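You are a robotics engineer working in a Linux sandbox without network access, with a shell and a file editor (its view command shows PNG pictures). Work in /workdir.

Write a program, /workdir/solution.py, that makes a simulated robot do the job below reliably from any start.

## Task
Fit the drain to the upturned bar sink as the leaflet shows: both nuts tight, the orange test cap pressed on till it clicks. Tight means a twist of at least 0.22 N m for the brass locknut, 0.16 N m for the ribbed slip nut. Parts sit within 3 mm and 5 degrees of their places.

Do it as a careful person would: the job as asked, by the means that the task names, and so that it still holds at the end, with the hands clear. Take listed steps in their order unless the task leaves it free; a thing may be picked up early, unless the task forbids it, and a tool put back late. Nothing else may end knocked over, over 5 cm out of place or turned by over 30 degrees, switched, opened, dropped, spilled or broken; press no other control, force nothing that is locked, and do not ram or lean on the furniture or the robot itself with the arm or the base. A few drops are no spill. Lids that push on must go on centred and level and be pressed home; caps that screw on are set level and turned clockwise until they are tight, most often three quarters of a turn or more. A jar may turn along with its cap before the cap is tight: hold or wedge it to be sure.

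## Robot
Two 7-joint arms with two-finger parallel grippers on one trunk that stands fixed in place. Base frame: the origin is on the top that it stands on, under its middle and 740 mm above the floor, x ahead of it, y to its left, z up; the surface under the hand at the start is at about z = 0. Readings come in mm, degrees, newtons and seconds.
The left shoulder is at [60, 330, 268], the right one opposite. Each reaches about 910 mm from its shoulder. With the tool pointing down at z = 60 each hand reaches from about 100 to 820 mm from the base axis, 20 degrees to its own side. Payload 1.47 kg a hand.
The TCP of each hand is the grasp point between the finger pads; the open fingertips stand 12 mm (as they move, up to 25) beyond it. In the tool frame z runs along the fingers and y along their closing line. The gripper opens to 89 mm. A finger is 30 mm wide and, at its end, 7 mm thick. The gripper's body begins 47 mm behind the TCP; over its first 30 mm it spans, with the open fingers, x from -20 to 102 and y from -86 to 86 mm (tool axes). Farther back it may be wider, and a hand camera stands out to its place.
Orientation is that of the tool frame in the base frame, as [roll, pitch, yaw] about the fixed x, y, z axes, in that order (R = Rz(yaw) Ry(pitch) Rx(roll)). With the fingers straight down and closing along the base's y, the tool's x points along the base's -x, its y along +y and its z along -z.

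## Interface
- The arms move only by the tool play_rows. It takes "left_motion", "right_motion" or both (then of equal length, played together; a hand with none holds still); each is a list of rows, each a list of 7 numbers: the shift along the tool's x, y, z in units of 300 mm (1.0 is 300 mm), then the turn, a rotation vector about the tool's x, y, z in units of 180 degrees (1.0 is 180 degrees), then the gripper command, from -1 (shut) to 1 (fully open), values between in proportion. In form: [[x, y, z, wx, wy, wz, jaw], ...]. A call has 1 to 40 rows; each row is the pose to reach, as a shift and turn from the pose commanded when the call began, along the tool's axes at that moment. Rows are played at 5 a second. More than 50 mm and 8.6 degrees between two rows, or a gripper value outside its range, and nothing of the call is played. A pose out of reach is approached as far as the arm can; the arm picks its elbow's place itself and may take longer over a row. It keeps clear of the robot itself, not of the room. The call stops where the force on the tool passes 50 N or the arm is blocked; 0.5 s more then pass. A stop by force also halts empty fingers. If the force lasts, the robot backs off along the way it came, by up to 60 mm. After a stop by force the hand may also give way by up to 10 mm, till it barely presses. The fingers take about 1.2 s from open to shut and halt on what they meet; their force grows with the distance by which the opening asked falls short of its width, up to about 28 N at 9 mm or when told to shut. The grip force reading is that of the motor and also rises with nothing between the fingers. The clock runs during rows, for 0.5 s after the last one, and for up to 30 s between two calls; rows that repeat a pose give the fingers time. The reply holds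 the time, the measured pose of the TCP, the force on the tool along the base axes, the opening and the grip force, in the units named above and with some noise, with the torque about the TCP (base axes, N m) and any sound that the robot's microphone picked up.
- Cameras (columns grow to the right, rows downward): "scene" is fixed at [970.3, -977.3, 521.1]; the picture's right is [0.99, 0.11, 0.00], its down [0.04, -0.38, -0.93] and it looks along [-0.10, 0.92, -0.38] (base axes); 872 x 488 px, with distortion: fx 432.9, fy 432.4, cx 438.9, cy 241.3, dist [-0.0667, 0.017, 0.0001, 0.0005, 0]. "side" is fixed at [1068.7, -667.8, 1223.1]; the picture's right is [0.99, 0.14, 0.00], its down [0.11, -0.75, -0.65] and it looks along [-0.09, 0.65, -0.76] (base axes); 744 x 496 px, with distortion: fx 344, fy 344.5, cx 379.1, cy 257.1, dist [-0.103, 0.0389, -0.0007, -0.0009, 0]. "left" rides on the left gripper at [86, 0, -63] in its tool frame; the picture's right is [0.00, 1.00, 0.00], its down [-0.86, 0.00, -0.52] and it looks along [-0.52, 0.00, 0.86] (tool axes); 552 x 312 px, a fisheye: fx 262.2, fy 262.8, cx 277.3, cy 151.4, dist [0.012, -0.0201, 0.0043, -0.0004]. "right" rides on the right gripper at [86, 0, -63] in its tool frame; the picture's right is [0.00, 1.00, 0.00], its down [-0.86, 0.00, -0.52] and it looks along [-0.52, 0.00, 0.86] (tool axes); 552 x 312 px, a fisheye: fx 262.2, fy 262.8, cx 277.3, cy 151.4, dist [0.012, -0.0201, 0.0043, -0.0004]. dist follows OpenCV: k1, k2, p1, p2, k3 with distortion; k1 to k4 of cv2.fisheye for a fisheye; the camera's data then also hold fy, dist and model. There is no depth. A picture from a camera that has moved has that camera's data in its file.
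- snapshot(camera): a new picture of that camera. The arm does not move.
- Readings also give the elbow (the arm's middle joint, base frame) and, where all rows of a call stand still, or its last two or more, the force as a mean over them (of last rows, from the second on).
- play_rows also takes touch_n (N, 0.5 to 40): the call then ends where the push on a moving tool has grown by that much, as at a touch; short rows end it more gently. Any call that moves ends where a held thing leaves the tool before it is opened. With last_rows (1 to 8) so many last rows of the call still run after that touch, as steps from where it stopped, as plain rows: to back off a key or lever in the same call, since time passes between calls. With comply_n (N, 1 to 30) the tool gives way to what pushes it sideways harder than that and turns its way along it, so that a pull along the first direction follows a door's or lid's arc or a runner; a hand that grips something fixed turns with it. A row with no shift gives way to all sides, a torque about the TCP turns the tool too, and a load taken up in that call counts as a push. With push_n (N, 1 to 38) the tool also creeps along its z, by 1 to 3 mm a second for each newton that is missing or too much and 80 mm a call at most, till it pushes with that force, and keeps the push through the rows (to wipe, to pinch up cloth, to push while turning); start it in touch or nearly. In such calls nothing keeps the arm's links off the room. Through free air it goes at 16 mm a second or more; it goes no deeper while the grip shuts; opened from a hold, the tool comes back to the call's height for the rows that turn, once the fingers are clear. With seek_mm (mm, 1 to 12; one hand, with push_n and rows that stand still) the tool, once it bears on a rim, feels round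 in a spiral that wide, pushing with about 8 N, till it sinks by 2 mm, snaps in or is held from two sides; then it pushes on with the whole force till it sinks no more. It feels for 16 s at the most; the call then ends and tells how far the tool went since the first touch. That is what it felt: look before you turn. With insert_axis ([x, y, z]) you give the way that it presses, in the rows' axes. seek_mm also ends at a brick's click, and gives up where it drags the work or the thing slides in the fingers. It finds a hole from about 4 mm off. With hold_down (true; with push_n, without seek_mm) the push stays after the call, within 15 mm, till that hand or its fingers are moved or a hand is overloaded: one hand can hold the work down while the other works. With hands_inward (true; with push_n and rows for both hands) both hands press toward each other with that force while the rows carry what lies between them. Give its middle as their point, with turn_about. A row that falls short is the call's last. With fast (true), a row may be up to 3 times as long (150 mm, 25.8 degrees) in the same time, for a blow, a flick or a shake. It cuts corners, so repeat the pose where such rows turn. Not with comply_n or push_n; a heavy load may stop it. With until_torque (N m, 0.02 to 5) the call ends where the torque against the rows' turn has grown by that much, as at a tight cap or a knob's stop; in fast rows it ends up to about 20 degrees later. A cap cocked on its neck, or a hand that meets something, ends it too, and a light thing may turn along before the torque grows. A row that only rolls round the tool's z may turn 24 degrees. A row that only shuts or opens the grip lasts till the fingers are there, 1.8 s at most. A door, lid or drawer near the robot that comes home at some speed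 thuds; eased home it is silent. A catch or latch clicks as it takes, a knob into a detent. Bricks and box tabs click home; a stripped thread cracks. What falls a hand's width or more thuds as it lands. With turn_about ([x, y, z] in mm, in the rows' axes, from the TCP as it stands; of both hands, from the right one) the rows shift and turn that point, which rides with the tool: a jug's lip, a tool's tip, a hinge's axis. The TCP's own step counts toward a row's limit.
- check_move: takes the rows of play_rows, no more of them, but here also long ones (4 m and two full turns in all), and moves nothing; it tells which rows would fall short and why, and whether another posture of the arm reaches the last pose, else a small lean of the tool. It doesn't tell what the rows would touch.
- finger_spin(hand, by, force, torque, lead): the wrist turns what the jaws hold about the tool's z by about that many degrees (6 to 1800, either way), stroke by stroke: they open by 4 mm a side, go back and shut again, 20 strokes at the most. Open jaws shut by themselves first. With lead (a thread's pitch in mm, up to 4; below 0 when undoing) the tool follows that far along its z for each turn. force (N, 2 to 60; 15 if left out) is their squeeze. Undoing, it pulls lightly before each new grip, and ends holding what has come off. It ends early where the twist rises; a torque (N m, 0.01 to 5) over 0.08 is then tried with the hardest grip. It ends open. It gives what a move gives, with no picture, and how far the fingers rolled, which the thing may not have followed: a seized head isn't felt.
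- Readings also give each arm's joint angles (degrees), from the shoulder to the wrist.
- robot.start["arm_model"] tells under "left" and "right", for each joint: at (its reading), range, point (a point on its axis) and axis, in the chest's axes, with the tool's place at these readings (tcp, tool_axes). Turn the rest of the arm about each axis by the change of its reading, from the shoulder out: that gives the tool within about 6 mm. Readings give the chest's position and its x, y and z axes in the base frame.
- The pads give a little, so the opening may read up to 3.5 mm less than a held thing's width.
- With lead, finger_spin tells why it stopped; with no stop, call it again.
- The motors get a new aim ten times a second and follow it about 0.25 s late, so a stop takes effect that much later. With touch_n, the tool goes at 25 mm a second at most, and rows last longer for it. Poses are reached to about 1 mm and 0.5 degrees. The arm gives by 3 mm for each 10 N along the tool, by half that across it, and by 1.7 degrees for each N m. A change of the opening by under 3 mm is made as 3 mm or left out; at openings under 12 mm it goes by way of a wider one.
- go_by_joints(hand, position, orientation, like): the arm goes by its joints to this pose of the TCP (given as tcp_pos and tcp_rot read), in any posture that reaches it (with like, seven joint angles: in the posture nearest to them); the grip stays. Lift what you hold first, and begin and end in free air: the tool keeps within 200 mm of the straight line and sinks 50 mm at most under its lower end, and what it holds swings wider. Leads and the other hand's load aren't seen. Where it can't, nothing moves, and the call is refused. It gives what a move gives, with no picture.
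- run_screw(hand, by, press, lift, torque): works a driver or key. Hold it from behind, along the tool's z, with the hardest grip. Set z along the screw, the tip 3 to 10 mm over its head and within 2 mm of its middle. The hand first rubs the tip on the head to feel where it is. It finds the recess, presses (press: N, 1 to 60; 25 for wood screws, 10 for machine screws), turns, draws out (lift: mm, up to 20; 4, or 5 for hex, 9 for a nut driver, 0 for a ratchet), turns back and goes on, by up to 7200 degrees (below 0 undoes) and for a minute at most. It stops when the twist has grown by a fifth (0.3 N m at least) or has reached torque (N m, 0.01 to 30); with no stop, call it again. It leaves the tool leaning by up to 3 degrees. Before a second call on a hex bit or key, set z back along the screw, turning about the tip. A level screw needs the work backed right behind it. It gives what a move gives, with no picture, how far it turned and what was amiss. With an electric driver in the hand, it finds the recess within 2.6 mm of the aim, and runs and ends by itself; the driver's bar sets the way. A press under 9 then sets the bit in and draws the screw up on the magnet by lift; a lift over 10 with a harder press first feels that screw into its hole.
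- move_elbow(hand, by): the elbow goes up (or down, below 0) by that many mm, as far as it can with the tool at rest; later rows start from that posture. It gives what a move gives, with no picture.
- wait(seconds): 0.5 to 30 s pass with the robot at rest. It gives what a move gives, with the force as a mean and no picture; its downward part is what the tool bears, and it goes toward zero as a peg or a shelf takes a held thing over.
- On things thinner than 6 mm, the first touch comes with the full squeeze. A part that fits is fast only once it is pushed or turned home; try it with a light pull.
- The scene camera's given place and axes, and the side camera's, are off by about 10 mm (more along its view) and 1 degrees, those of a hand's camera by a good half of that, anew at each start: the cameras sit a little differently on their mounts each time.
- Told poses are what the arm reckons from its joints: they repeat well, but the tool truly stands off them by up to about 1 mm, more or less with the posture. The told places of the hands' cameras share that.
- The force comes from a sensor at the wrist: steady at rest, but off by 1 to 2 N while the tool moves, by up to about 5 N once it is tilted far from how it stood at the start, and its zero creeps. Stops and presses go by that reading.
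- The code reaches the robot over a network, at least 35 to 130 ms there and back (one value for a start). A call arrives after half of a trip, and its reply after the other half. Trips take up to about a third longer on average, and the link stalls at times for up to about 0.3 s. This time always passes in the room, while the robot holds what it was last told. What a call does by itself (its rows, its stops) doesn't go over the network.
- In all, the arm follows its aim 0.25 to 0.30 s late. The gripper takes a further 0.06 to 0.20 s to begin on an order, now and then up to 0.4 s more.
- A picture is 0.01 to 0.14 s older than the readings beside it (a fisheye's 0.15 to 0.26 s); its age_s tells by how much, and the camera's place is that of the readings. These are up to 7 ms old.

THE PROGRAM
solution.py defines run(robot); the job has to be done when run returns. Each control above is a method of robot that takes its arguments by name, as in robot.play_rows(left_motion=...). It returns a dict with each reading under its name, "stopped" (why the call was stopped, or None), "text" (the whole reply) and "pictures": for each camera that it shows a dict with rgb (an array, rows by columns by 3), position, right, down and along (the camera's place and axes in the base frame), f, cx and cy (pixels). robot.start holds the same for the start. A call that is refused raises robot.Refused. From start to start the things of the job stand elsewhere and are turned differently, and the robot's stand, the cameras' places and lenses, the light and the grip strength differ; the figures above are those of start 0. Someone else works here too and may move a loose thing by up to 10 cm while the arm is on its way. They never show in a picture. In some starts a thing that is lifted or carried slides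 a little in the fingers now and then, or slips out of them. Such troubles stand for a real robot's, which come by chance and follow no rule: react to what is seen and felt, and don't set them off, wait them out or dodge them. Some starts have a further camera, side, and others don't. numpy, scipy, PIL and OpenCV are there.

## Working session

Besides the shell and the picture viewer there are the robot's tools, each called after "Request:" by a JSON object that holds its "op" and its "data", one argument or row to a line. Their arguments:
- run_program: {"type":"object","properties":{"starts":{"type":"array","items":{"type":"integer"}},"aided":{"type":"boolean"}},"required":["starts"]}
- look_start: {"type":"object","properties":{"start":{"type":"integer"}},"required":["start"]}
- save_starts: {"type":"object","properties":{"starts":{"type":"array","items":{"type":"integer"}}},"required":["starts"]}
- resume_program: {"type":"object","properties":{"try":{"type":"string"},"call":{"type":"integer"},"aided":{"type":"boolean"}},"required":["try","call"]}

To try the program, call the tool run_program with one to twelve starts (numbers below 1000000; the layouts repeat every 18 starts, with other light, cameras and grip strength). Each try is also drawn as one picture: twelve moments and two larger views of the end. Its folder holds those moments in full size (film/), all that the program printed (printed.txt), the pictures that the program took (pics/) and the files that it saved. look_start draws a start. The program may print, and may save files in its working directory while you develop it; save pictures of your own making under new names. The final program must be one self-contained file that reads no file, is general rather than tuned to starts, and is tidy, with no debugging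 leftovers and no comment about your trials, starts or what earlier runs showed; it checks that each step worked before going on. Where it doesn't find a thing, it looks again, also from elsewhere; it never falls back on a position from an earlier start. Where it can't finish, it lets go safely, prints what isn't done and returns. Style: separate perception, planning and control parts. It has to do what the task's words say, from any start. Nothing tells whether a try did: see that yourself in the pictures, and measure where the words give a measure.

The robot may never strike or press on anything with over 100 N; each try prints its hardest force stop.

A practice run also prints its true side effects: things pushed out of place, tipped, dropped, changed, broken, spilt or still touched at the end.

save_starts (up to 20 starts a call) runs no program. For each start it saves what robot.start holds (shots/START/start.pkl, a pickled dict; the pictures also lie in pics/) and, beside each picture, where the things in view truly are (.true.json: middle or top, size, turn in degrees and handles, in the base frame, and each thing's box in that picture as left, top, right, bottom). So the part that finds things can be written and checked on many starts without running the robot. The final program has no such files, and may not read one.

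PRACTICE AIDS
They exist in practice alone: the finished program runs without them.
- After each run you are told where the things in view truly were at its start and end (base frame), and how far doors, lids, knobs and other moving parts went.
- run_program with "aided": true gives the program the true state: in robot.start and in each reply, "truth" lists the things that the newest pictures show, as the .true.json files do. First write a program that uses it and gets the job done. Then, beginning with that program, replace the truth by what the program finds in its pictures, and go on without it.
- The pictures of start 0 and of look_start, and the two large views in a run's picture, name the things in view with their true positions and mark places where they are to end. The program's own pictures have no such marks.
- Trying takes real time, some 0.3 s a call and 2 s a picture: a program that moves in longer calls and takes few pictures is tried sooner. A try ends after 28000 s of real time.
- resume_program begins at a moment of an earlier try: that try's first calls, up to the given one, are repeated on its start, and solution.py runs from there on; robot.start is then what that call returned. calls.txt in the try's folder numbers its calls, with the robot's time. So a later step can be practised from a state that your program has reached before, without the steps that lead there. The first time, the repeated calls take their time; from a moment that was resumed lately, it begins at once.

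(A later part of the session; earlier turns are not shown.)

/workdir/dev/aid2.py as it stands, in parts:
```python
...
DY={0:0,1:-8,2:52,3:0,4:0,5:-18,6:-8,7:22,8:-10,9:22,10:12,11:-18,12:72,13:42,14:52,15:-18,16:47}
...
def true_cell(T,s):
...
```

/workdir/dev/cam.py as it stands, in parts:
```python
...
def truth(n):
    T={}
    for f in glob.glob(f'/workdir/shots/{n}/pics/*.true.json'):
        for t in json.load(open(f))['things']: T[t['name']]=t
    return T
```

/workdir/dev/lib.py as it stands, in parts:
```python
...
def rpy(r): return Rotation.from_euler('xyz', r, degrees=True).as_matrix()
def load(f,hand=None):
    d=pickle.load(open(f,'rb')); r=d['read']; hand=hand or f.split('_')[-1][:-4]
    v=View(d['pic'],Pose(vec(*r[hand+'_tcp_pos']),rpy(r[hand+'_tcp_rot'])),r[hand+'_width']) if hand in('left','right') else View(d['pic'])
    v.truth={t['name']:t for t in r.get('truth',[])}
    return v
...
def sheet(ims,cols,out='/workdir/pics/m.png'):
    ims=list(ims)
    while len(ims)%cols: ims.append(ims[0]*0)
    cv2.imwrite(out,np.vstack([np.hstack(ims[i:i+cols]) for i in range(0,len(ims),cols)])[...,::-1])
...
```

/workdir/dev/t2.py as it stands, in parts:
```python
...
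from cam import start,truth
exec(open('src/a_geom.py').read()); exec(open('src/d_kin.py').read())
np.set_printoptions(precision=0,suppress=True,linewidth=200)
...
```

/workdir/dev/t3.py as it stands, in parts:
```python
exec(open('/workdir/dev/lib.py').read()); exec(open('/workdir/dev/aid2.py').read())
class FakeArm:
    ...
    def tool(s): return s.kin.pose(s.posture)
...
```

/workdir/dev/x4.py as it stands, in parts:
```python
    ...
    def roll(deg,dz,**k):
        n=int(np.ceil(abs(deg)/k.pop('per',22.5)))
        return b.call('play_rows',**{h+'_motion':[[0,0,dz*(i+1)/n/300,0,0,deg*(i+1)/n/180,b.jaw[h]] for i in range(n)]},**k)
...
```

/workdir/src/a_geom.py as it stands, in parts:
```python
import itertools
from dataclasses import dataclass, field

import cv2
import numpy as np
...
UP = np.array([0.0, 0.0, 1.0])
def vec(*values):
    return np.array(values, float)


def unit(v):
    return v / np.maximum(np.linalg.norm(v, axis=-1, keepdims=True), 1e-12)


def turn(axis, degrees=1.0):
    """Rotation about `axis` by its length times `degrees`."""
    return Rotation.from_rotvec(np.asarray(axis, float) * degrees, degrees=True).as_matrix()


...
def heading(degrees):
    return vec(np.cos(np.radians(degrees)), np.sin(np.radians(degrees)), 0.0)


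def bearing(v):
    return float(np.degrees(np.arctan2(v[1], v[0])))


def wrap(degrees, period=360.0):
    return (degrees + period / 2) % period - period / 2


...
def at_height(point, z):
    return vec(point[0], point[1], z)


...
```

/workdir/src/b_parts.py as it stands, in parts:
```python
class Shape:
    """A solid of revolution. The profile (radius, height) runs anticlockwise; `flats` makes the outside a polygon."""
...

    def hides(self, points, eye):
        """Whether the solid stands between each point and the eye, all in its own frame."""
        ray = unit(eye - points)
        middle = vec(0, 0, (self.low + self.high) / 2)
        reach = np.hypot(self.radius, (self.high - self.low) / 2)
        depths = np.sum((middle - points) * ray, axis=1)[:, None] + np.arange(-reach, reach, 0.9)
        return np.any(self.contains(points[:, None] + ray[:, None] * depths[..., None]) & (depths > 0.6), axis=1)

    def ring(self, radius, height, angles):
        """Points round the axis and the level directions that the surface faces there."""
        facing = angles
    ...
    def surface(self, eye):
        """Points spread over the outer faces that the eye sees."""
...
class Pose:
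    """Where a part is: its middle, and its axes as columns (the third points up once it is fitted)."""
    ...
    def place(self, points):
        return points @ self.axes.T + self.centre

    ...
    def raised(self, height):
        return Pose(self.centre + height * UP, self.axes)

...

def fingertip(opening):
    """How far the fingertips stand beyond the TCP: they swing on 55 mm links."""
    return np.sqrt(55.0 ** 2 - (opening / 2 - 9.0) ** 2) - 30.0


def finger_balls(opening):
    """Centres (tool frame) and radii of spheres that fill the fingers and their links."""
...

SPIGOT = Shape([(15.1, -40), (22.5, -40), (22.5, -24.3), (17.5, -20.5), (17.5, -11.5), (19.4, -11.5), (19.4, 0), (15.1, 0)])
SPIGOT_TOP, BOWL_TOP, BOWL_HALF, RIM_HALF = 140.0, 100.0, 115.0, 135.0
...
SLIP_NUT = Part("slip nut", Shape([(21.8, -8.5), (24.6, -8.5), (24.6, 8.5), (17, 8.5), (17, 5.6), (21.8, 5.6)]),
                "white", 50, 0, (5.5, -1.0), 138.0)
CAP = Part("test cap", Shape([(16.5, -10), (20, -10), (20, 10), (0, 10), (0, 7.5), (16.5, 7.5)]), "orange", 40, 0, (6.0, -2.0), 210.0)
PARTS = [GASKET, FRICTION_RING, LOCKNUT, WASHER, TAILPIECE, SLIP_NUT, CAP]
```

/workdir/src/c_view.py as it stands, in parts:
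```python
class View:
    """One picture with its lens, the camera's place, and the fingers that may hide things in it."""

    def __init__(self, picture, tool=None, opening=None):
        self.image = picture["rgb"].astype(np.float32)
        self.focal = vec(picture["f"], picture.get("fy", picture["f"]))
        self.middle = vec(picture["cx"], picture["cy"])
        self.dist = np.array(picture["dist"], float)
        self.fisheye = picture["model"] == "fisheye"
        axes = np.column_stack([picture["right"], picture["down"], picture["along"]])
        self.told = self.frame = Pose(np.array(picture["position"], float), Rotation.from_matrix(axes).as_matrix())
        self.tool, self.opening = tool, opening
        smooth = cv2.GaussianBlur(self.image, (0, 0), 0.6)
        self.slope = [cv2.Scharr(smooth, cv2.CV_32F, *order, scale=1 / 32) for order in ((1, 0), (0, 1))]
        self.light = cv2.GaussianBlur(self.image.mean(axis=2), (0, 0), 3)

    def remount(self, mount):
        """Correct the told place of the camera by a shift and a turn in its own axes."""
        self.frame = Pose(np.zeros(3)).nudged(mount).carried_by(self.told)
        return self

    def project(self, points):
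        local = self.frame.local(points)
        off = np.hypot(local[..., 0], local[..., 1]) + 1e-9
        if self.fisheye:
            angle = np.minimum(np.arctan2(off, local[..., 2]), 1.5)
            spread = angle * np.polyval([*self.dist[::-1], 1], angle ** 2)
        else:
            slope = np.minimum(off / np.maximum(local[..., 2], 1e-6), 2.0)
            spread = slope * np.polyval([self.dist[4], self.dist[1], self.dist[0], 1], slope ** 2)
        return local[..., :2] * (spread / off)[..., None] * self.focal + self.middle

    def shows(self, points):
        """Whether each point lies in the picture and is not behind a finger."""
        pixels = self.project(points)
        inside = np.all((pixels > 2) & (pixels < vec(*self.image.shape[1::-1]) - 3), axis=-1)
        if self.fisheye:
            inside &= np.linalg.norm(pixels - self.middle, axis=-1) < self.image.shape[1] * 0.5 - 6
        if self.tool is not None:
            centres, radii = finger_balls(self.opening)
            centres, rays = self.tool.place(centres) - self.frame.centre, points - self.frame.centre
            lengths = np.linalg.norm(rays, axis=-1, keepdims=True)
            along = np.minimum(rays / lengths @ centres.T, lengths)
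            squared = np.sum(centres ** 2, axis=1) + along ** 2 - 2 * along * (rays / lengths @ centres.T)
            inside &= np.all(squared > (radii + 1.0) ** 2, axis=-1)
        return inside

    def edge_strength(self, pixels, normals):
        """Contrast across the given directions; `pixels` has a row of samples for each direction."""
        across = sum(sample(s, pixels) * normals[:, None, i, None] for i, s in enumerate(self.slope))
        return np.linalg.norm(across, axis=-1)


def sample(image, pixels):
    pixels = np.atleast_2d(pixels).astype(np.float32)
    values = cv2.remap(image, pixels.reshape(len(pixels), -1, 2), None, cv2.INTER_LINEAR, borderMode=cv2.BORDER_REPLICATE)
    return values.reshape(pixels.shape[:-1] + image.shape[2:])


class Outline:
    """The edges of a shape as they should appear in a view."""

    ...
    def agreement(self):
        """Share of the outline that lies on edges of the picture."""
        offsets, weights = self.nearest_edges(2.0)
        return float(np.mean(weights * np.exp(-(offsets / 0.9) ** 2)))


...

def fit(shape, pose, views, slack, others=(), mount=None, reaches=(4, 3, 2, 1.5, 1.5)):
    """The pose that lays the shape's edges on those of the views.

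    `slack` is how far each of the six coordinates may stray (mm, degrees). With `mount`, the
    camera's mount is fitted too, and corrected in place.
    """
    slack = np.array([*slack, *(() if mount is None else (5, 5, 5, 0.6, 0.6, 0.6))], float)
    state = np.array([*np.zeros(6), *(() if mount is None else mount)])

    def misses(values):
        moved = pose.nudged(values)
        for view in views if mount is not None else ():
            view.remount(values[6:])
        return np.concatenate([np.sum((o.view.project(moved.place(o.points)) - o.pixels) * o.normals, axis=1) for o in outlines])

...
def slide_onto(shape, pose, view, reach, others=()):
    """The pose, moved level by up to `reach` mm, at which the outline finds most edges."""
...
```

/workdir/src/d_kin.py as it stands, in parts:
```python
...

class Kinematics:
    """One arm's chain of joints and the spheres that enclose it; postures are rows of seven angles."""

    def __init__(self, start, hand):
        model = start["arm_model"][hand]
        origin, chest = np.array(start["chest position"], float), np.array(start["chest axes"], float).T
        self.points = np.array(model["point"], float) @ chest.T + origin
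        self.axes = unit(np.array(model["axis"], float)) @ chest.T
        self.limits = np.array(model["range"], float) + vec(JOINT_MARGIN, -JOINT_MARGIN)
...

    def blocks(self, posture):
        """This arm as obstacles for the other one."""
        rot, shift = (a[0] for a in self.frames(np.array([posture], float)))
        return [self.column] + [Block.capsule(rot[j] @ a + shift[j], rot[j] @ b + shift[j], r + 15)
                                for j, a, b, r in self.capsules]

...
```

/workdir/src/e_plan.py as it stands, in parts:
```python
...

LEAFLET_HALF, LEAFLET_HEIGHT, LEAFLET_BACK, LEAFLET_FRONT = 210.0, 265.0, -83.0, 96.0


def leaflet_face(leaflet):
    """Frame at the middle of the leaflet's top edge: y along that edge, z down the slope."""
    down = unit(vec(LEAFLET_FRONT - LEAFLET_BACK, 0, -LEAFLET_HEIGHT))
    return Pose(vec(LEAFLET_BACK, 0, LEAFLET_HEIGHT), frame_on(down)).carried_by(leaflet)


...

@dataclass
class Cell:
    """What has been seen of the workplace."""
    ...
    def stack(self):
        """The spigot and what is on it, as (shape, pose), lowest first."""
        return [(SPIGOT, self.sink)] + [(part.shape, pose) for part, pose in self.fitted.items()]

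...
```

View /workdir/pics/m.png

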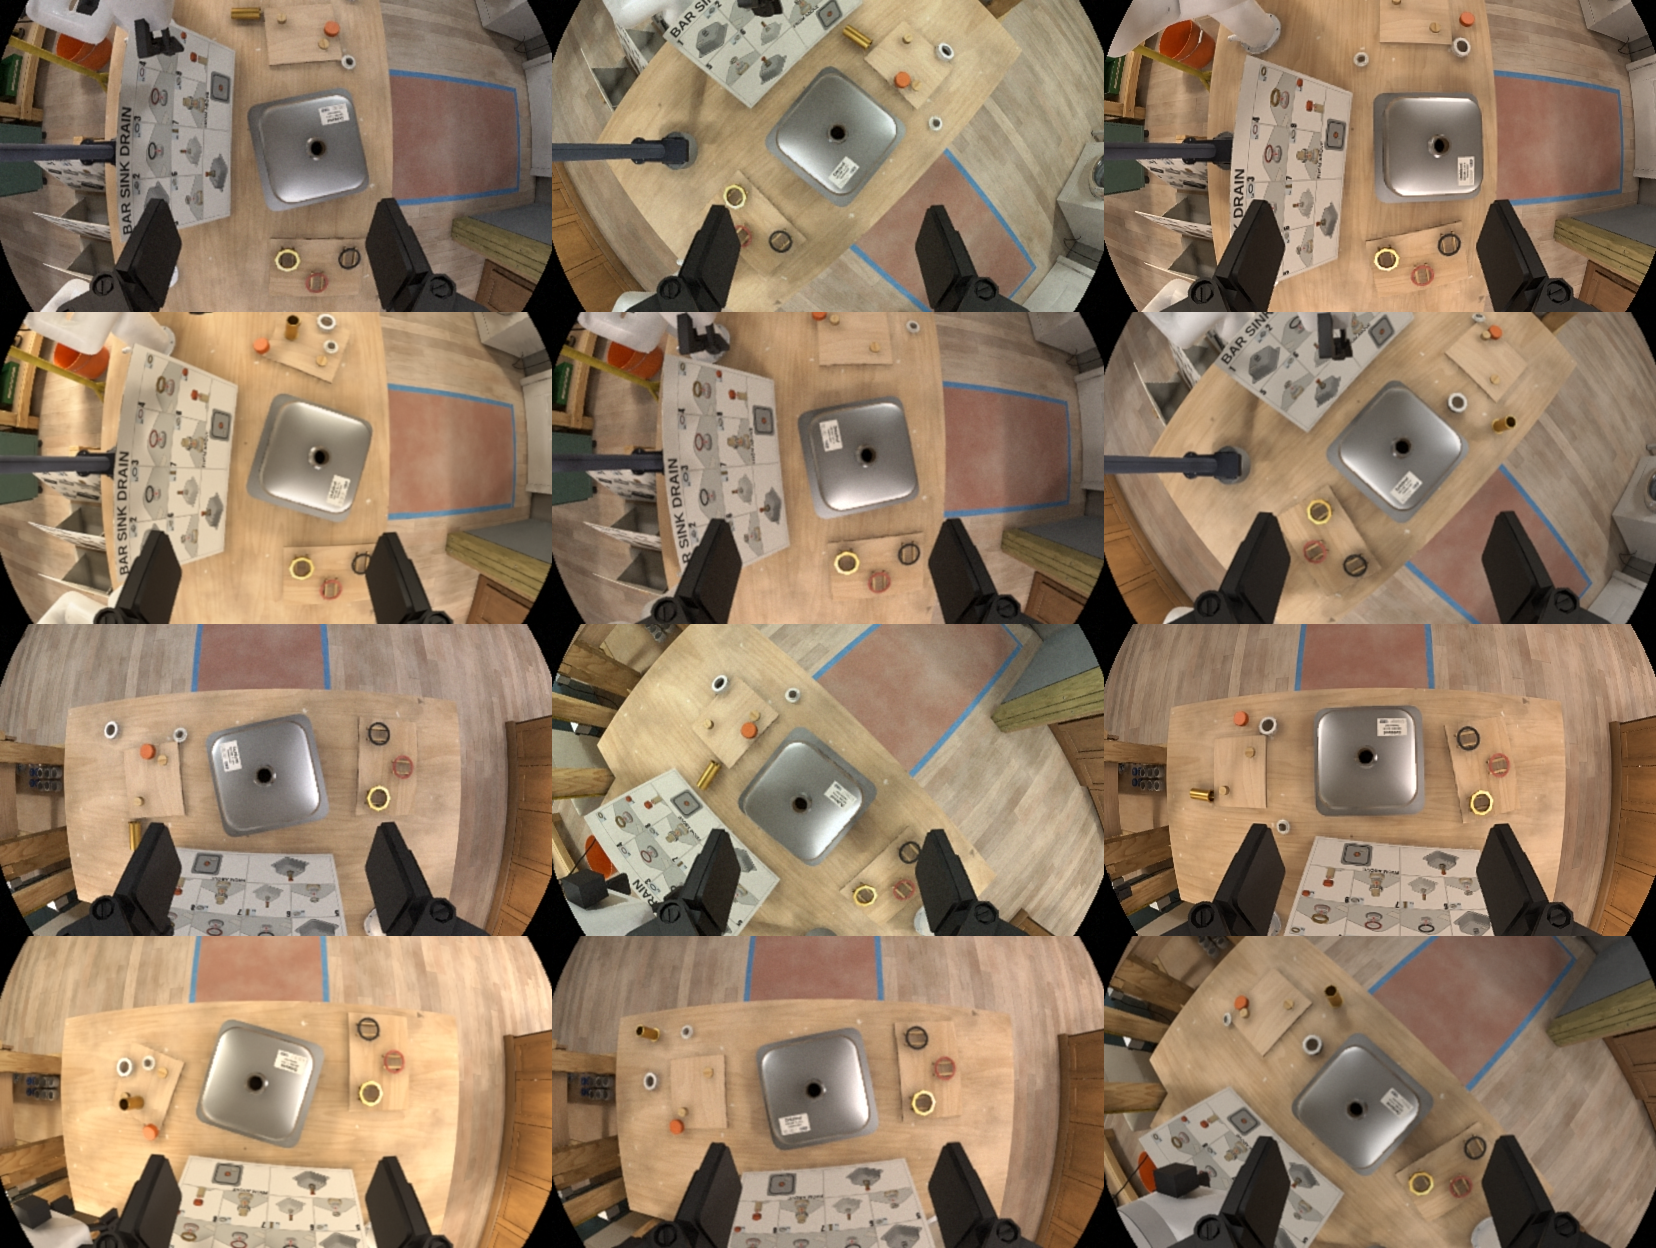

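```bash
cd /workdir && python - <<'E'
s=open('src/a_geom.py').read()
s=s.replace("from dataclasses import dataclass, field\n","from dataclasses import dataclass, field\nfrom functools import cached_property\n")
open('src/a_geom.py','w').write(s)

# Block moves to the shapes file and learns to hide things
k=open('src/d_kin.py').read()
blk=k[k.index("@dataclass\nclass Block"):k.index("class Kinematics")]
k=k.replace(blk,""); open('src/d_kin.py','w').write(k)
blk=blk.rstrip('\n')+'''

    def hides(self, points, eye):
        """Whether the line from the eye to each point passes through the block's bounding box."""
        start, rays, half = (eye - self.centre) @ self.axes, (points - eye) @ self.axes + 1e-9, self.half + self.radius
        near, far = (-np.sign(rays) * half - start) / rays, (np.sign(rays) * half - start) / rays
        return np.maximum(near.max(axis=-1), 0.0) < np.minimum(far.min(axis=-1), 1.0)


'''
s=open('src/b_parts.py').read()
s=s.replace("def fingertip(opening):",blk+'''class Sheet:
    """A flat convex polygon, its corners anticlockwise from above, with points spread along its border."""

    def __init__(self, corners, spacing):
        corners = np.array(corners, float)
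        sides = list(zip(corners, np.roll(corners, -1, axis=0)))
        shares = [(np.arange(n) + 0.5) / n for n in (int(np.linalg.norm(b - a) / spacing) + 1 for a, b in sides)]
        self.points = np.vstack([a + (b - a) * t[:, None] for (a, b), t in zip(sides, shares)])
        self.tangents = np.vstack([np.tile(unit(b - a), (len(t), 1)) for (a, b), t in zip(sides, shares)])
        self.outward = np.cross(self.tangents, unit(np.cross(corners[1] - corners[0], corners[2] - corners[1])))

    def edges(self, eye):
        return self.points, self.tangents, self.outward


def fingertip(opening):''')
s=s.replace('''SPIGOT = Shape(''','''LEAFLET_HALF, LEAFLET_HEIGHT, LEAFLET_BACK, LEAFLET_FRONT = 210.0, 265.0, -83.0, 96.0
LEAFLET = Sheet([(LEAFLET_FRONT, -LEAFLET_HALF, 0), (LEAFLET_FRONT, LEAFLET_HALF, 0),
                 (LEAFLET_BACK, LEAFLET_HALF, LEAFLET_HEIGHT), (LEAFLET_BACK, -LEAFLET_HALF, LEAFLET_HEIGHT)], 14)
BENCH_DEPTH, BENCH_WIDTH = 790.0, 1238.0
BENCH = Sheet([(0, 0, 0), (-BENCH_DEPTH, 0, 0), (-BENCH_DEPTH, -BENCH_WIDTH, 0), (0, -BENCH_WIDTH, 0)], 30)
SINK_RIM = Sheet([(135, -120, 2), (135, 120, 2), (120, 135, 2), (-120, 135, 2), (-135, 120, 2), (-135, -120, 2),
                  (-120, -135, 2), (120, -135, 2)], 22)
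SPIGOT = Shape(''')
s=s.replace('(5.5, -1.0), 138.0)','(5.5, -1.0), 140.0)').replace('(6.0, -2.0), 210.0)','(6.0, -2.0), 212.0)')
open('src/b_parts.py','w').write(s)
e=open('src/e_plan.py').read()
e=e.replace("LEAFLET_HALF, LEAFLET_HEIGHT, LEAFLET_BACK, LEAFLET_FRONT = 210.0, 265.0, -83.0, 96.0\n\n\n","")
open('src/e_plan.py','w').write(e)

s=open('src/c_view.py').read()
s=s.replace('''    """One picture with its lens, the camera's place, and the fingers that may hide things in it."""

    def __init__(self, picture, tool=None, opening=None):''','''    """A picture from a hand: its fisheye lens, the camera's place, and the fingers and arms that hide things in it."""

    def __init__(self, picture, tool, opening, screens=()):''')
s=s.replace('''        self.dist = np.array(picture["dist"], float)
        self.fisheye = picture["model"] == "fisheye"
''','''        self.dist = [*picture["dist"][::-1], 1.0]
''')
s=s.replace("self.tool, self.opening = tool, opening\n","self.tool, self.opening, self.screens = tool, opening, list(screens)\n")
old=s[s.index("    def project(self"):s.index("    def edge_strength")]
new='''    def project(self, points):
        local = self.frame.local(points)
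        off = np.hypot(local[..., 0], local[..., 1]) + 1e-9
        angle = np.minimum(np.arctan2(off, local[..., 2]), 1.5)
        return local[..., :2] * (angle * np.polyval(self.dist, angle ** 2) / off)[..., None] * self.focal + self.middle

    def ground(self, pixels, height):
        """Where the rays through the pixels meet a level plane; far away for rays that do not."""
        flat = (pixels - self.middle) / self.focal
        angles = np.linspace(0, 1.4, 100)
        angle = np.interp(np.linalg.norm(flat, axis=-1, keepdims=True), angles * np.polyval(self.dist, angles ** 2), angles)
        rays = np.concatenate([unit(flat) * np.sin(angle), np.cos(angle)], axis=-1) @ self.frame.axes.T
        return self.frame.centre + rays * (self.frame.centre[2] - height) / np.maximum(-rays[..., 2:], 0.02)

    def shows(self, points):
        """Whether each point lies in the picture and is not behind a finger or a screen."""
        pixels = self.project(points)
        inside = np.all((pixels > 2) & (pixels < vec(*self.image.shape[1::-1]) - 3), axis=-1)
        inside &= np.linalg.norm(pixels - self.middle, axis=-1) < self.image.shape[1] * 0.5 - 6
        centres, radii = finger_balls(self.opening)
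        centres, rays = self.tool.place(centres) - self.frame.centre, points - self.frame.centre
        lengths = np.linalg.norm(rays, axis=-1, keepdims=True)
        ahead = rays / lengths @ centres.T
        along = np.minimum(ahead, lengths)
        inside &= np.all(np.sum(centres ** 2, axis=1) + along * (along - 2 * ahead) > (radii + 1.0) ** 2, axis=-1)
        for screen in self.screens:
            inside &= ~screen.hides(points, self.frame.centre)
        return inside

    def coarse_pixels(self):
        rows, columns = self.image.shape[:2]
        return np.stack(np.meshgrid(np.arange(1.5, columns, 4), np.arange(1.5, rows, 4)), axis=-1)

    def full_size(self, mask):
        return cv2.resize(mask.astype(np.uint8), self.image.shape[1::-1], interpolation=cv2.INTER_NEAREST) > 0

    @cached_property
    def open_pixels(self):
        """Mask of the pixels that show the room rather than the robot."""
        return self.full_size(ndimage.binary_erosion(self.shows(self.ground(self.coarse_pixels(), 0.0))))

    @cached_property
    def tones(self):
        """For each pixel, in logarithms: redness, yellowness and brightness."""
        red, green, blue = np.moveaxis(np.log(cv2.GaussianBlur(self.image, (0, 0), 0.5) + 8.0), 2, 0)
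        return np.dstack([red - green, green - blue, green])

'''
s=s.replace(old,new)
open('src/c_view.py','w').write(s)
open('src/c_workplace.py','w').write('''

def wood_tone(view):
    """The tones of the bench top: the commonest among the yellower pixels before the robot."""
    pixels = view.coarse_pixels()
    ground = view.ground(pixels, 0.0)
    near = (np.linalg.norm(ground - vec(420, 0, 0), axis=-1) < 600) & view.shows(ground)
    tones = sample(view.tones, pixels)[near]
    tone = np.median(tones[tones[:, 1] > np.percentile(tones[:, 1], 65)], axis=0)
    for _ in range(4):
        tone = np.median(tones[np.linalg.norm((tones - tone)[:, :2], axis=1) < 0.1], axis=0)
    return tone


def wood_map(view):
    """For each pixel: how much it looks like the bench top (0 to 1), and whether it counts at all."""
    change = view.tones - wood_tone(view)
    change[..., 0] = np.where(view.image[..., 0] > 248, np.maximum(change[..., 0], 0), change[..., 0])
    likeness = np.exp(-(change[..., 0] / 0.11) ** 2 - (change[..., 1] / 0.11) ** 2)
    return np.dstack([likeness, view.open_pixels]).astype(np.float32)


def search_border(sheet, views, middle, spread, yaws, wooden):
    """The level pose at which the sheet's border parts wood from other things best, and how well (0 to 1)."""
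    maps, best = [wood_map(view) for view in views], (-np.inf, middle, 0.0)
    for step, stride in ((20.0, 3), (5.0, 1)):
        grid = best[1] + np.array([(x, y, 0) for x in np.arange(-spread, spread + 1, step) for y in np.arange(-spread, spread + 1, step)])
        pairs = sheet.points[::stride] + vec(-1, 1)[:, None, None] * (0.7 * step + 4) * sheet.outward[::stride]
        best = (-np.inf,)
        for yaw in yaws:
            contrast, count = np.zeros(len(grid)), np.full(len(grid), 0.4 * pairs.shape[1])
            for view, likeness in zip(views, maps):
                values = sample(likeness, view.project(grid[:, None, None] + pairs @ turn(UP, yaw).T))
                counts = values[..., 1].min(axis=1)
                contrast += np.sum((values[:, 0, :, 0] - values[:, 1, :, 0]) * counts, axis=1)
                count += counts.sum(axis=1)
            scores = (1 if wooden else -1) * contrast / count
            best = max(best, (scores.max(), grid[np.argmax(scores)], yaw), key=lambda found: found[0])
        spread, yaws = 30.0, best[2] + (yaws[1] - yaws[0]) * np.arange(-1, 1.1, 0.25)
    return Pose(best[1], turn(UP, best[2])), best[0]


LEVEL_SLACK = (10, 10, 0.01, 0.01, 0.01, 2)


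def find_leaflet(views):
    pose, score = search_border(LEAFLET, views, vec(280, 100, 0), 320, np.arange(-70, 71, 6.0), wooden=False)
    return fit(LEAFLET, pose, views, LEVEL_SLACK), score


def find_bench(views, leaflet):
    """The bench's front left corner; the leaflet stands on it and faces about the same way."""
    middle, yaw = leaflet.place(vec(520, 620, 0)), bearing(leaflet.axes[:, 0])
    pose, score = search_border(BENCH, views, middle, 260, yaw + np.arange(-16, 17, 2.0), wooden=True)
    return fit(BENCH, pose, views, LEVEL_SLACK), score


def find_sink(views, middle):
    pose, score = search_border(SINK_RIM, views, at_height(middle, 0), 260, np.arange(0, 90, 7.5), wooden=False)
    return fit(SINK_RIM, pose, views, LEVEL_SLACK).raised(SPIGOT_TOP), score


def calibrate(views, sink):
    """The correction of a hand camera's mount, and the sink's place, from views of the bare spigot."""
    alone = [fit(SPIGOT, slide_onto(SPIGOT, sink, view, 22), [view], (5, 5, 3, 0.01, 0.01, 0.01)) for view in views]
    pixels = [view.project(pose.centre) for view, pose in zip(views, alone)]

    def misses(values):
        centre = at_height(values[6:], SPIGOT_TOP)
        seen = [view.remount(values[:6]).project(centre) - pixel for view, pixel in zip(views, pixels)]
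        return np.concatenate([*seen, 0.3 * values[:6] / MOUNT_SLACK])

    values = least_squares(misses, np.concatenate([np.zeros(6), sink.centre[:2]]), loss="soft_l1").x
    misses(values)
    mount, sink = values[:6], Pose(at_height(values[6:], SPIGOT_TOP), sink.axes)
    return mount, fit(SPIGOT, sink, views, (5, 5, 0.01, 0.01, 0.01, 0.01), mount=mount)
''')
s=open('src/c_view.py').read()
s=s.replace("def fit(shape","MOUNT_SLACK = vec(5, 5, 5, 0.5, 0.5, 0.5)\n\n\ndef fit(shape").replace("(() if mount is None else (5, 5, 5, 0.6, 0.6, 0.6))","(() if mount is None else MOUNT_SLACK)")
open('src/c_view.py','w').write(s)
s=open('dev/lib.py').read()
s=s.replace("""    v=View(d['pic'],Pose(vec(*r[hand+'_tcp_pos']),rpy(r[hand+'_tcp_rot'])),r[hand+'_width']) if hand in('left','right') else View(d['pic'])
""","""    other='left' if hand=='right' else 'right'
    v=View(d['pic'],Pose(vec(*r[hand+'_tcp_pos']),rpy(r[hand+'_tcp_rot'])),r[hand+'_width'],Kinematics(r,other).blocks(vec(*r[other+'_joint angles']),0) if 'arm_model' in r else ())
    v.tag=d.get('tag'); v.read=r
""")
open('dev/lib.py','w').write(s)
k=open('src/d_kin.py').read()
k=k.replace('''    def blocks(self, posture):
        """This arm as obstacles for the other one."""''','''    def blocks(self, posture, margin=15.0):
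        """This arm as obstacles for the other one."""''').replace("r + 15)","r + margin)")
open('src/d_kin.py','w').write(k)
E
cat > dev/f4.py <<'E'
exec(open('/workdir/dev/lib.py').read()); exec(open('/workdir/dev/aid2.py').read())
np.set_printoptions(precision=1,suppress=True,linewidth=200)
ims=[]
for s in map(int,sys.argv[1:]):
    V=[load(f'runs/021_start{s}/p_00{i}_right.pkl') for i in range(1,7)]; c=true_cell(truth(s),s); t=time.time()
    sk,ss=find_sink(V[:2],vec(450,0,0)); t1=time.time()-t
    mount,sink=calibrate(V,sk); t2=time.time()-t
    lf,ls=find_leaflet(V[:2]); bn,bs=find_bench(V[:2],lf)
    f=lambda p,q,per=360:'%s %.1f'%((p.centre-q.centre)[:2],wrap(bearing(p.axes[:,0])-bearing(q.axes[:,0]),per))
    print(s,'sink %.2f'%ss,f(sk,c.sink,90),'cal',(sink.centre-c.sink.centre)[:2],mount,'ag',np.array([Outline(SPIGOT,sink,v).agreement()*100 for v in V]).astype(int),'| leaf %.2f'%ls,f(lf,c.leaflet),'| bench %.2f'%bs,f(bn,c.bench),'%.0f %.0f %.0fs'%(t1,t2,time.time()-t))
    pickle.dump((mount,sink,lf,bn),open(f'/tmp/cal{s}.pkl','wb'))
    for v in V[:2]:
        im=v.image.astype(np.uint8).copy()
        for sh,p in ((LEAFLET,lf),(BENCH,bn),(SINK_RIM,sink.raised(-140))):
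            for q in Outline(sh,p,v).pixels: cv2.circle(im,tuple(int(round(x*4)) for x in q),3,(0,255,0),-1,cv2.LINE_AA,2)
        ims.append(im)
sheet(ims[:6],3,'/workdir/pics/m%s.png'%sys.argv[1])
E
(python dev/f4.py 1 4 7 2 5 10 > /tmp/a.txt 2>&1 & python dev/f4.py 11 12 13 15 16 17 > /tmp/b.txt 2>&1; wait; cat /tmp/a.txt /tmp/b.txt)
```

```text
1 sink 0.73 [0.9 1.4] -0.0 cal [ 1.  -0.3] [ 2.5  3.5 -0.5  0.2 -0.1  0.2] ag [42 35 50 58 48 60] | leaf 0.43 [ 1.1 -4.2] 0.3 | bench 0.29 [ -10.9 -218.3] 0.1 0 1 1s
4 sink 0.61 [-0.7  4.8] -0.3 cal [ 0.3 -0.5] [ 0.5 -1.5 -7.4 -0.5  0.2 -0.1] ag [38 43 62 51 63 61] | leaf 0.52 [-1.7 -1.4] -0.2 | bench 0.26 [-19.1  22.3] -2.9 0 1 1s
7 sink 0.75 [1.9 3.6] 0.5 cal [-0.2  1.4] [0.7 3.7 4.7 0.1 0.1 0. ] ag [44 42 52 62 52 57] | leaf 0.47 [0.4 5.1] 0.1 | bench 0.32 [-11.7 -31.5] 0.1 0 1 1s
2 sink 0.46 [-4.8 10.6] 0.6 cal [1.3 1.2] [ 2.3  1.6  4.9 -0.5  0.2  0.2] ag [40 48 42 60 48 50] | leaf 0.40 [ 0.6 -2.2] 0.1 | bench 0.26 [ -10.3 -246. ] 0.1 0 1 1s
5 sink 0.53 [-11.9  -7.4] 0.1 cal [0.6 1.2] [ 4.8 -4.3 -6.8  0.5  0.2 -0.5] ag [47 43 61 64 57 62] | leaf 0.39 [ 1.3 -1.3] 0.4 | bench 0.33 [ -10.6 -207.8] 0.1 0 1 1s
10 sink 0.69 [ 8.3 -0.9] -1.0 cal [1.  1.1] [-3.9  0.6  7.1 -0.5  0.2 -0.3] ag [49 44 61 63 53 63] | leaf 0.47 [ 0.5 -0.6] 0.1 | bench 0.26 [ -7.2 -23.6] -0.2 0 1 1s
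11 sink 0.65 [-1.1 -1.4] -0.9 cal [1.3 0.6] [ 0.4 -6.3  1.  -0.6  0.6 -0.3] ag [40 32 45 60 55 57] | leaf 0.41 [ 1.6 -2.1] 0.0 | bench 0.28 [  -8.4 -202.8] -0.0 0 1 1s
12 sink 0.63 [ 4.8 -3. ] 0.7 cal [0.7 0.9] [-1.8  0.7 -3.5 -0.3 -0.3  0.7] ag [49 42 60 62 52 64] | leaf 0.39 [ 1.7 -2.8] 0.3 | bench 0.29 [-13.3 -33.7] 0.3 0 1 1s
13 sink 0.71 [-1.6 -0.3] 1.2 cal [ 0.1 -0.3] [ 1.6 -0.6  5.9  0.1  0.4  0.7] ag [49 37 65 63 55 62] | leaf 0.41 [ 0.7 -3.7] 0.6 | bench 0.31 [ -12.3 -260.5] 0.2 0 1 1s
15 sink 0.73 [2.7 5. ] 0.4 cal [ 0.4 -0.5] [-3.2 -0.7  1.6 -0.5  0.2  0.1] ag [39 34 49 60 48 57] | leaf 0.43 [ 0.6 -2.5] -0.4 | bench 0.27 [ -10.2 -200.8] -0.2 0 1 1s
16 sink 0.49 [-11.6   7.4] -0.6 cal [ 0.7 -1.2] [ 3.4  0.8 -7.8  0.   0.6  0.2] ag [37 48 52 62 49 56] | leaf 0.42 [ 0.5 -2.4] -0.3 | bench 0.26 [-12.8  -7.7] 0.2 0 1 1s
17 sink 0.76 [ 3.2 -4.1] 0.0 cal [ 2.  -0.1] [-1.6  4.7  3.7  0.6 -0.1  0.1] ag [39 39 48 48 61 59] | leaf 0.59 [ 1.3 -1.8] 0.2 | bench 0.30 [ 7.7 81. ] 2.0 0 1 1s
```

View /workdir/pics/m1.png

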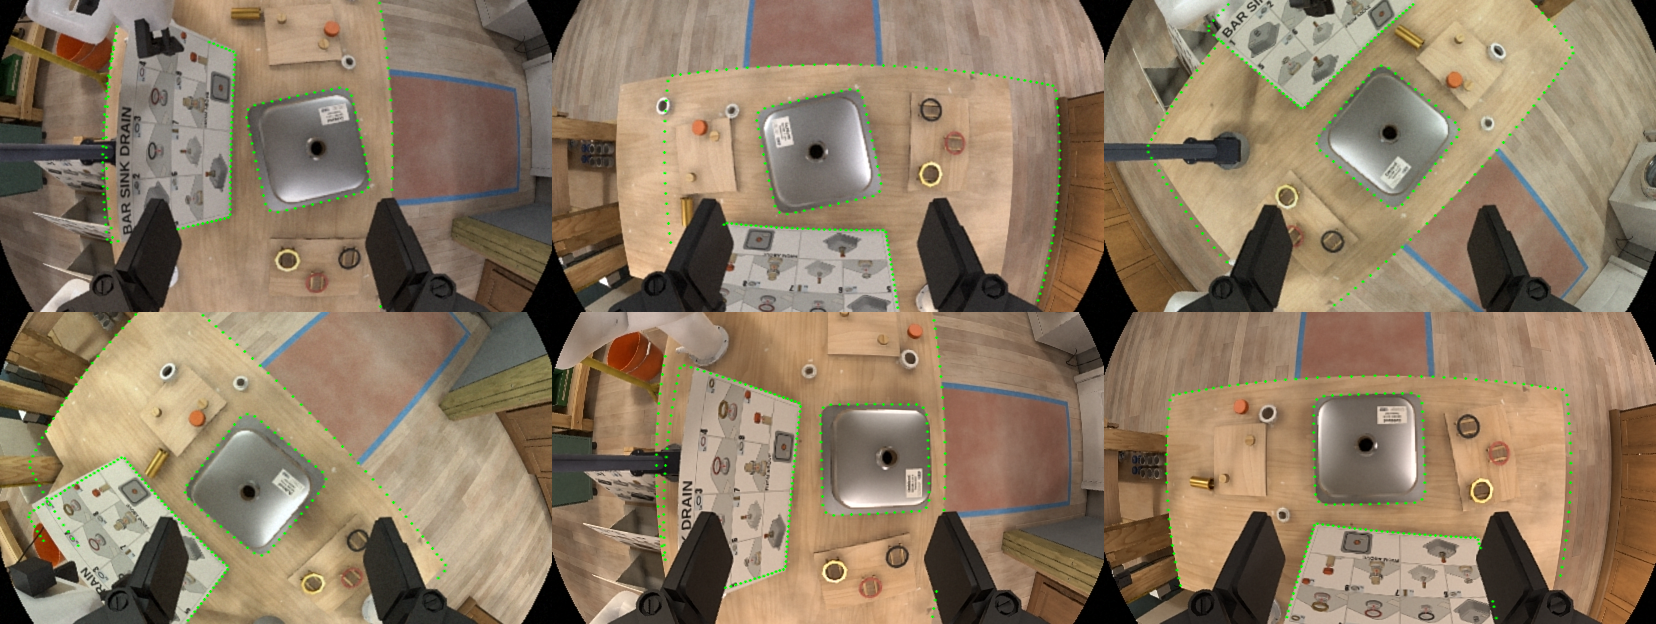

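```bash
cd /workdir && cat > /tmp/t.py <<'E'
exec(open('/workdir/dev/lib.py').read()); exec(open('/workdir/dev/aid2.py').read())
ims=[]
for s in (1,2,11,12,4,17):
    mount,sink,lf,bn=pickle.load(open(f'/tmp/cal{s}.pkl','rb')); c=true_cell(truth(s),s)
    V=[load(f'runs/021_start{s}/p_00{i}_right.pkl').remount(mount) for i in (1,2)]
    X,Y=np.meshgrid(np.arange(100,-900,-3.),np.arange(100,-1400,-3.),indexing='ij'); P=c.bench.place(np.stack([X,Y,0*X],-1))
    im=np.zeros(X.shape+(3,),np.uint8)
    for v in V:
        px=v.project(P); ok=sample(v.open_pixels.astype(np.float32),px)>0.5; im[ok]=sample(v.image,px)[ok]
    for x in (0,-790): im[int((100-x)/3),::4]=(0,255,0)
    for y in (0,-1238): im[::4,int((100-y)/3)]=(0,255,0)
    ims.append(im)
sheet(ims,3)
E
python /tmp/t.py
```

```text
(no output)
```

View /workdir/pics/m.png

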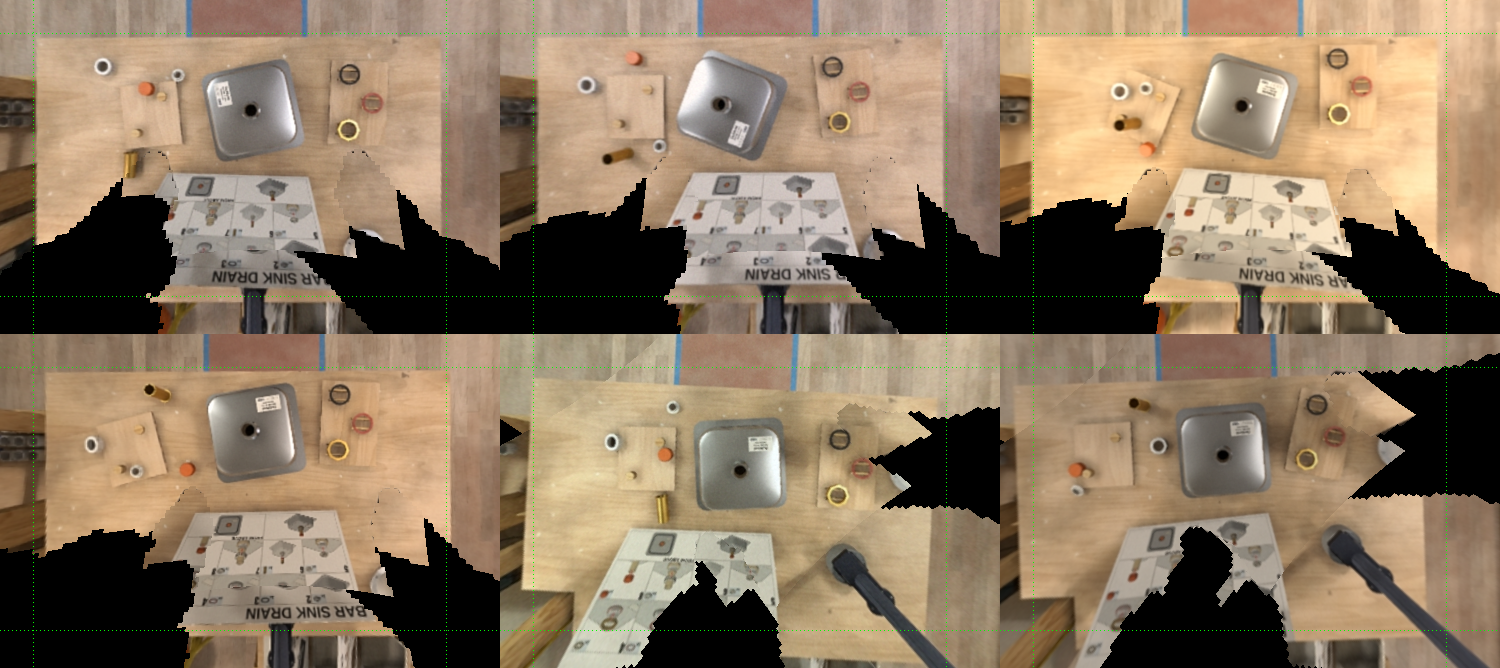

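```bash
cd /workdir && cat > /tmp/t.py <<'E'
exec(open('/workdir/dev/lib.py').read()); exec(open('/workdir/dev/aid2.py').read())
np.set_printoptions(precision=2,suppress=True,linewidth=200)
col={}
for s in (1,2,5,7,10,11,12,13,15,16,4,17):
    mount,sink,lf,bn=pickle.load(open(f'/tmp/cal{s}.pkl','rb')); c=true_cell(truth(s),s)
    V=[load(f'runs/021_start{s}/p_00{i}_right.pkl').remount(mount) for i in (1,2)]
    v=V[1]; w=wood_tone(v)
    def edge(v,pts,d):
        t=np.arange(-40,41,1.); P=c.bench.place(pts[:,None]+t[:,None]*d); ok=v.shows(c.bench.place(pts)); pr=sample(v.image,v.project(P))[ok].mean(0)
        return t[1:-1][np.argmax(np.linalg.norm(pr[2:]-pr[:-2],axis=1))]
    L=lambda a,b:np.linspace(a,b,30)
    if s not in (4,17): print(s,'front',710+edge(v,L((0,-50,0),(0,-1150,0)),vec(1,0,0)),'left',668+DY[s]+edge(v,L((-30,0,0),(-450,0,0)),vec(0,1,0)),'right',668+DY[s]-1220+edge(v,L((-30,-1220,0),(-450,-1220,0)),vec(0,1,0)),'back',-90+edge(V[0],L((-800,-300,0),(-800,-550,0)),vec(1,0,0)),'wood',w,'floor',np.median(sample(v.tones,v.project(c.bench.place(L((50,-50,0),(50,-400,0))))),axis=0)-w,np.median(sample(v.tones,v.project(c.bench.place(L((-50,-1270,0),(-400,-1270,0))))),axis=0)-w)
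    for p,po in c.loose.items():
        for v in V:
            if po.tilt<3:
                pts=po.place(p.shape.surface(po.local(v.frame.centre))); pts=pts[v.shows(pts)]
                if len(pts)>10:
                    ring=po.centre+np.array([55*heading(a) for a in range(0,360,10)])
                    col.setdefault(p.name,[]).append(np.median(sample(v.tones,v.project(pts)),axis=0)-np.median(sample(v.tones,v.project(ring)),axis=0))
for k,a in col.items(): print(k.ljust(18),len(a),np.percentile(a,5,axis=0),np.median(a,axis=0),np.percentile(a,95,axis=0))
E
python /tmp/t.py
```

```text
1 front 699.0 left 652.0 right -562.0 back -95.0 wood [0.17 0.2  5.1 ] floor [-0.06 -0.08 -0.08] [ 0.01 -0.07 -0.13]
2 front 700.0 left 708.0 right -507.0 back -99.0 wood [0.17 0.16 5.13] floor [-0.04 -0.06 -0.02] [-0.01 -0.07 -0.13]
5 front 700.0 left 658.0 right -557.0 back -95.0 wood [0.13 0.16 5.18] floor [-0.05 -0.08 -0.21] [ 0.   -0.06 -0.02]
7 front 699.0 left 658.0 right -558.0 back -96.0 wood [0.22 0.28 5.03] floor [-0.04 -0.09 -0.17] [ 0.01 -0.05 -0.1 ]
10 front 701.0 left 657.0 right -557.0 back -94.0 wood [0.13 0.16 5.  ] floor [-0.05 -0.09 -0.2 ] [ 0.01 -0.05 -0.1 ]
11 front 701.0 left 656.0 right -560.0 back -95.0 wood [0.2  0.3  5.28] floor [-0.03 -0.07 -0.08] [ 0.   -0.07 -0.1 ]
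12 front 699.0 left 704.0 right -510.0 back -95.0 wood [0.21 0.27 5.08] floor [-0.04 -0.08 -0.25] [ 0.   -0.08 -0.12]
13 front 698.0 left 698.0 right -508.0 back -96.0 wood [0.25 0.27 5.06] floor [-0.04 -0.09 -0.23] [-0.01 -0.04  0.08]
15 front 699.0 left 658.0 right -559.0 back -96.0 wood [0.21 0.25 5.1 ] floor [-0.04 -0.08 -0.22] [-0.01 -0.07 -0.07]
16 front 699.0 left 706.0 right -509.0 back -98.0 wood [0.14 0.21 5.1 ] floor [-0.05 -0.08 -0.1 ] [-0.01 -0.06 -0.13]
rubber gasket      24 [-0.03 -0.05 -0.93] [-0.01 -0.03 -0.81] [ 0.01  0.   -0.66]
friction ring      24 [ 0.23 -0.06 -0.46] [ 0.26 -0.04 -0.42] [ 0.29 -0.03 -0.36]
locknut            24 [-0.14  0.09  0.09] [-0.08  0.17  0.24] [0.02 0.25 0.32]
slip nut           12 [-0.12 -0.17  0.07] [-0.1  -0.14  0.12] [-0.09 -0.12  0.26]
test cap           19 [ 0.3   0.08 -0.6 ] [ 0.41  0.28 -0.35] [ 0.43  0.33 -0.19]
tailpiece washer   14 [-0.12 -0.18  0.02] [-0.1  -0.14  0.1 ] [-0.09 -0.12  0.17]
tailpiece          12 [ 0.17  0.46 -0.69] [ 0.19  0.51 -0.57] [ 0.2   0.59 -0.48]
```

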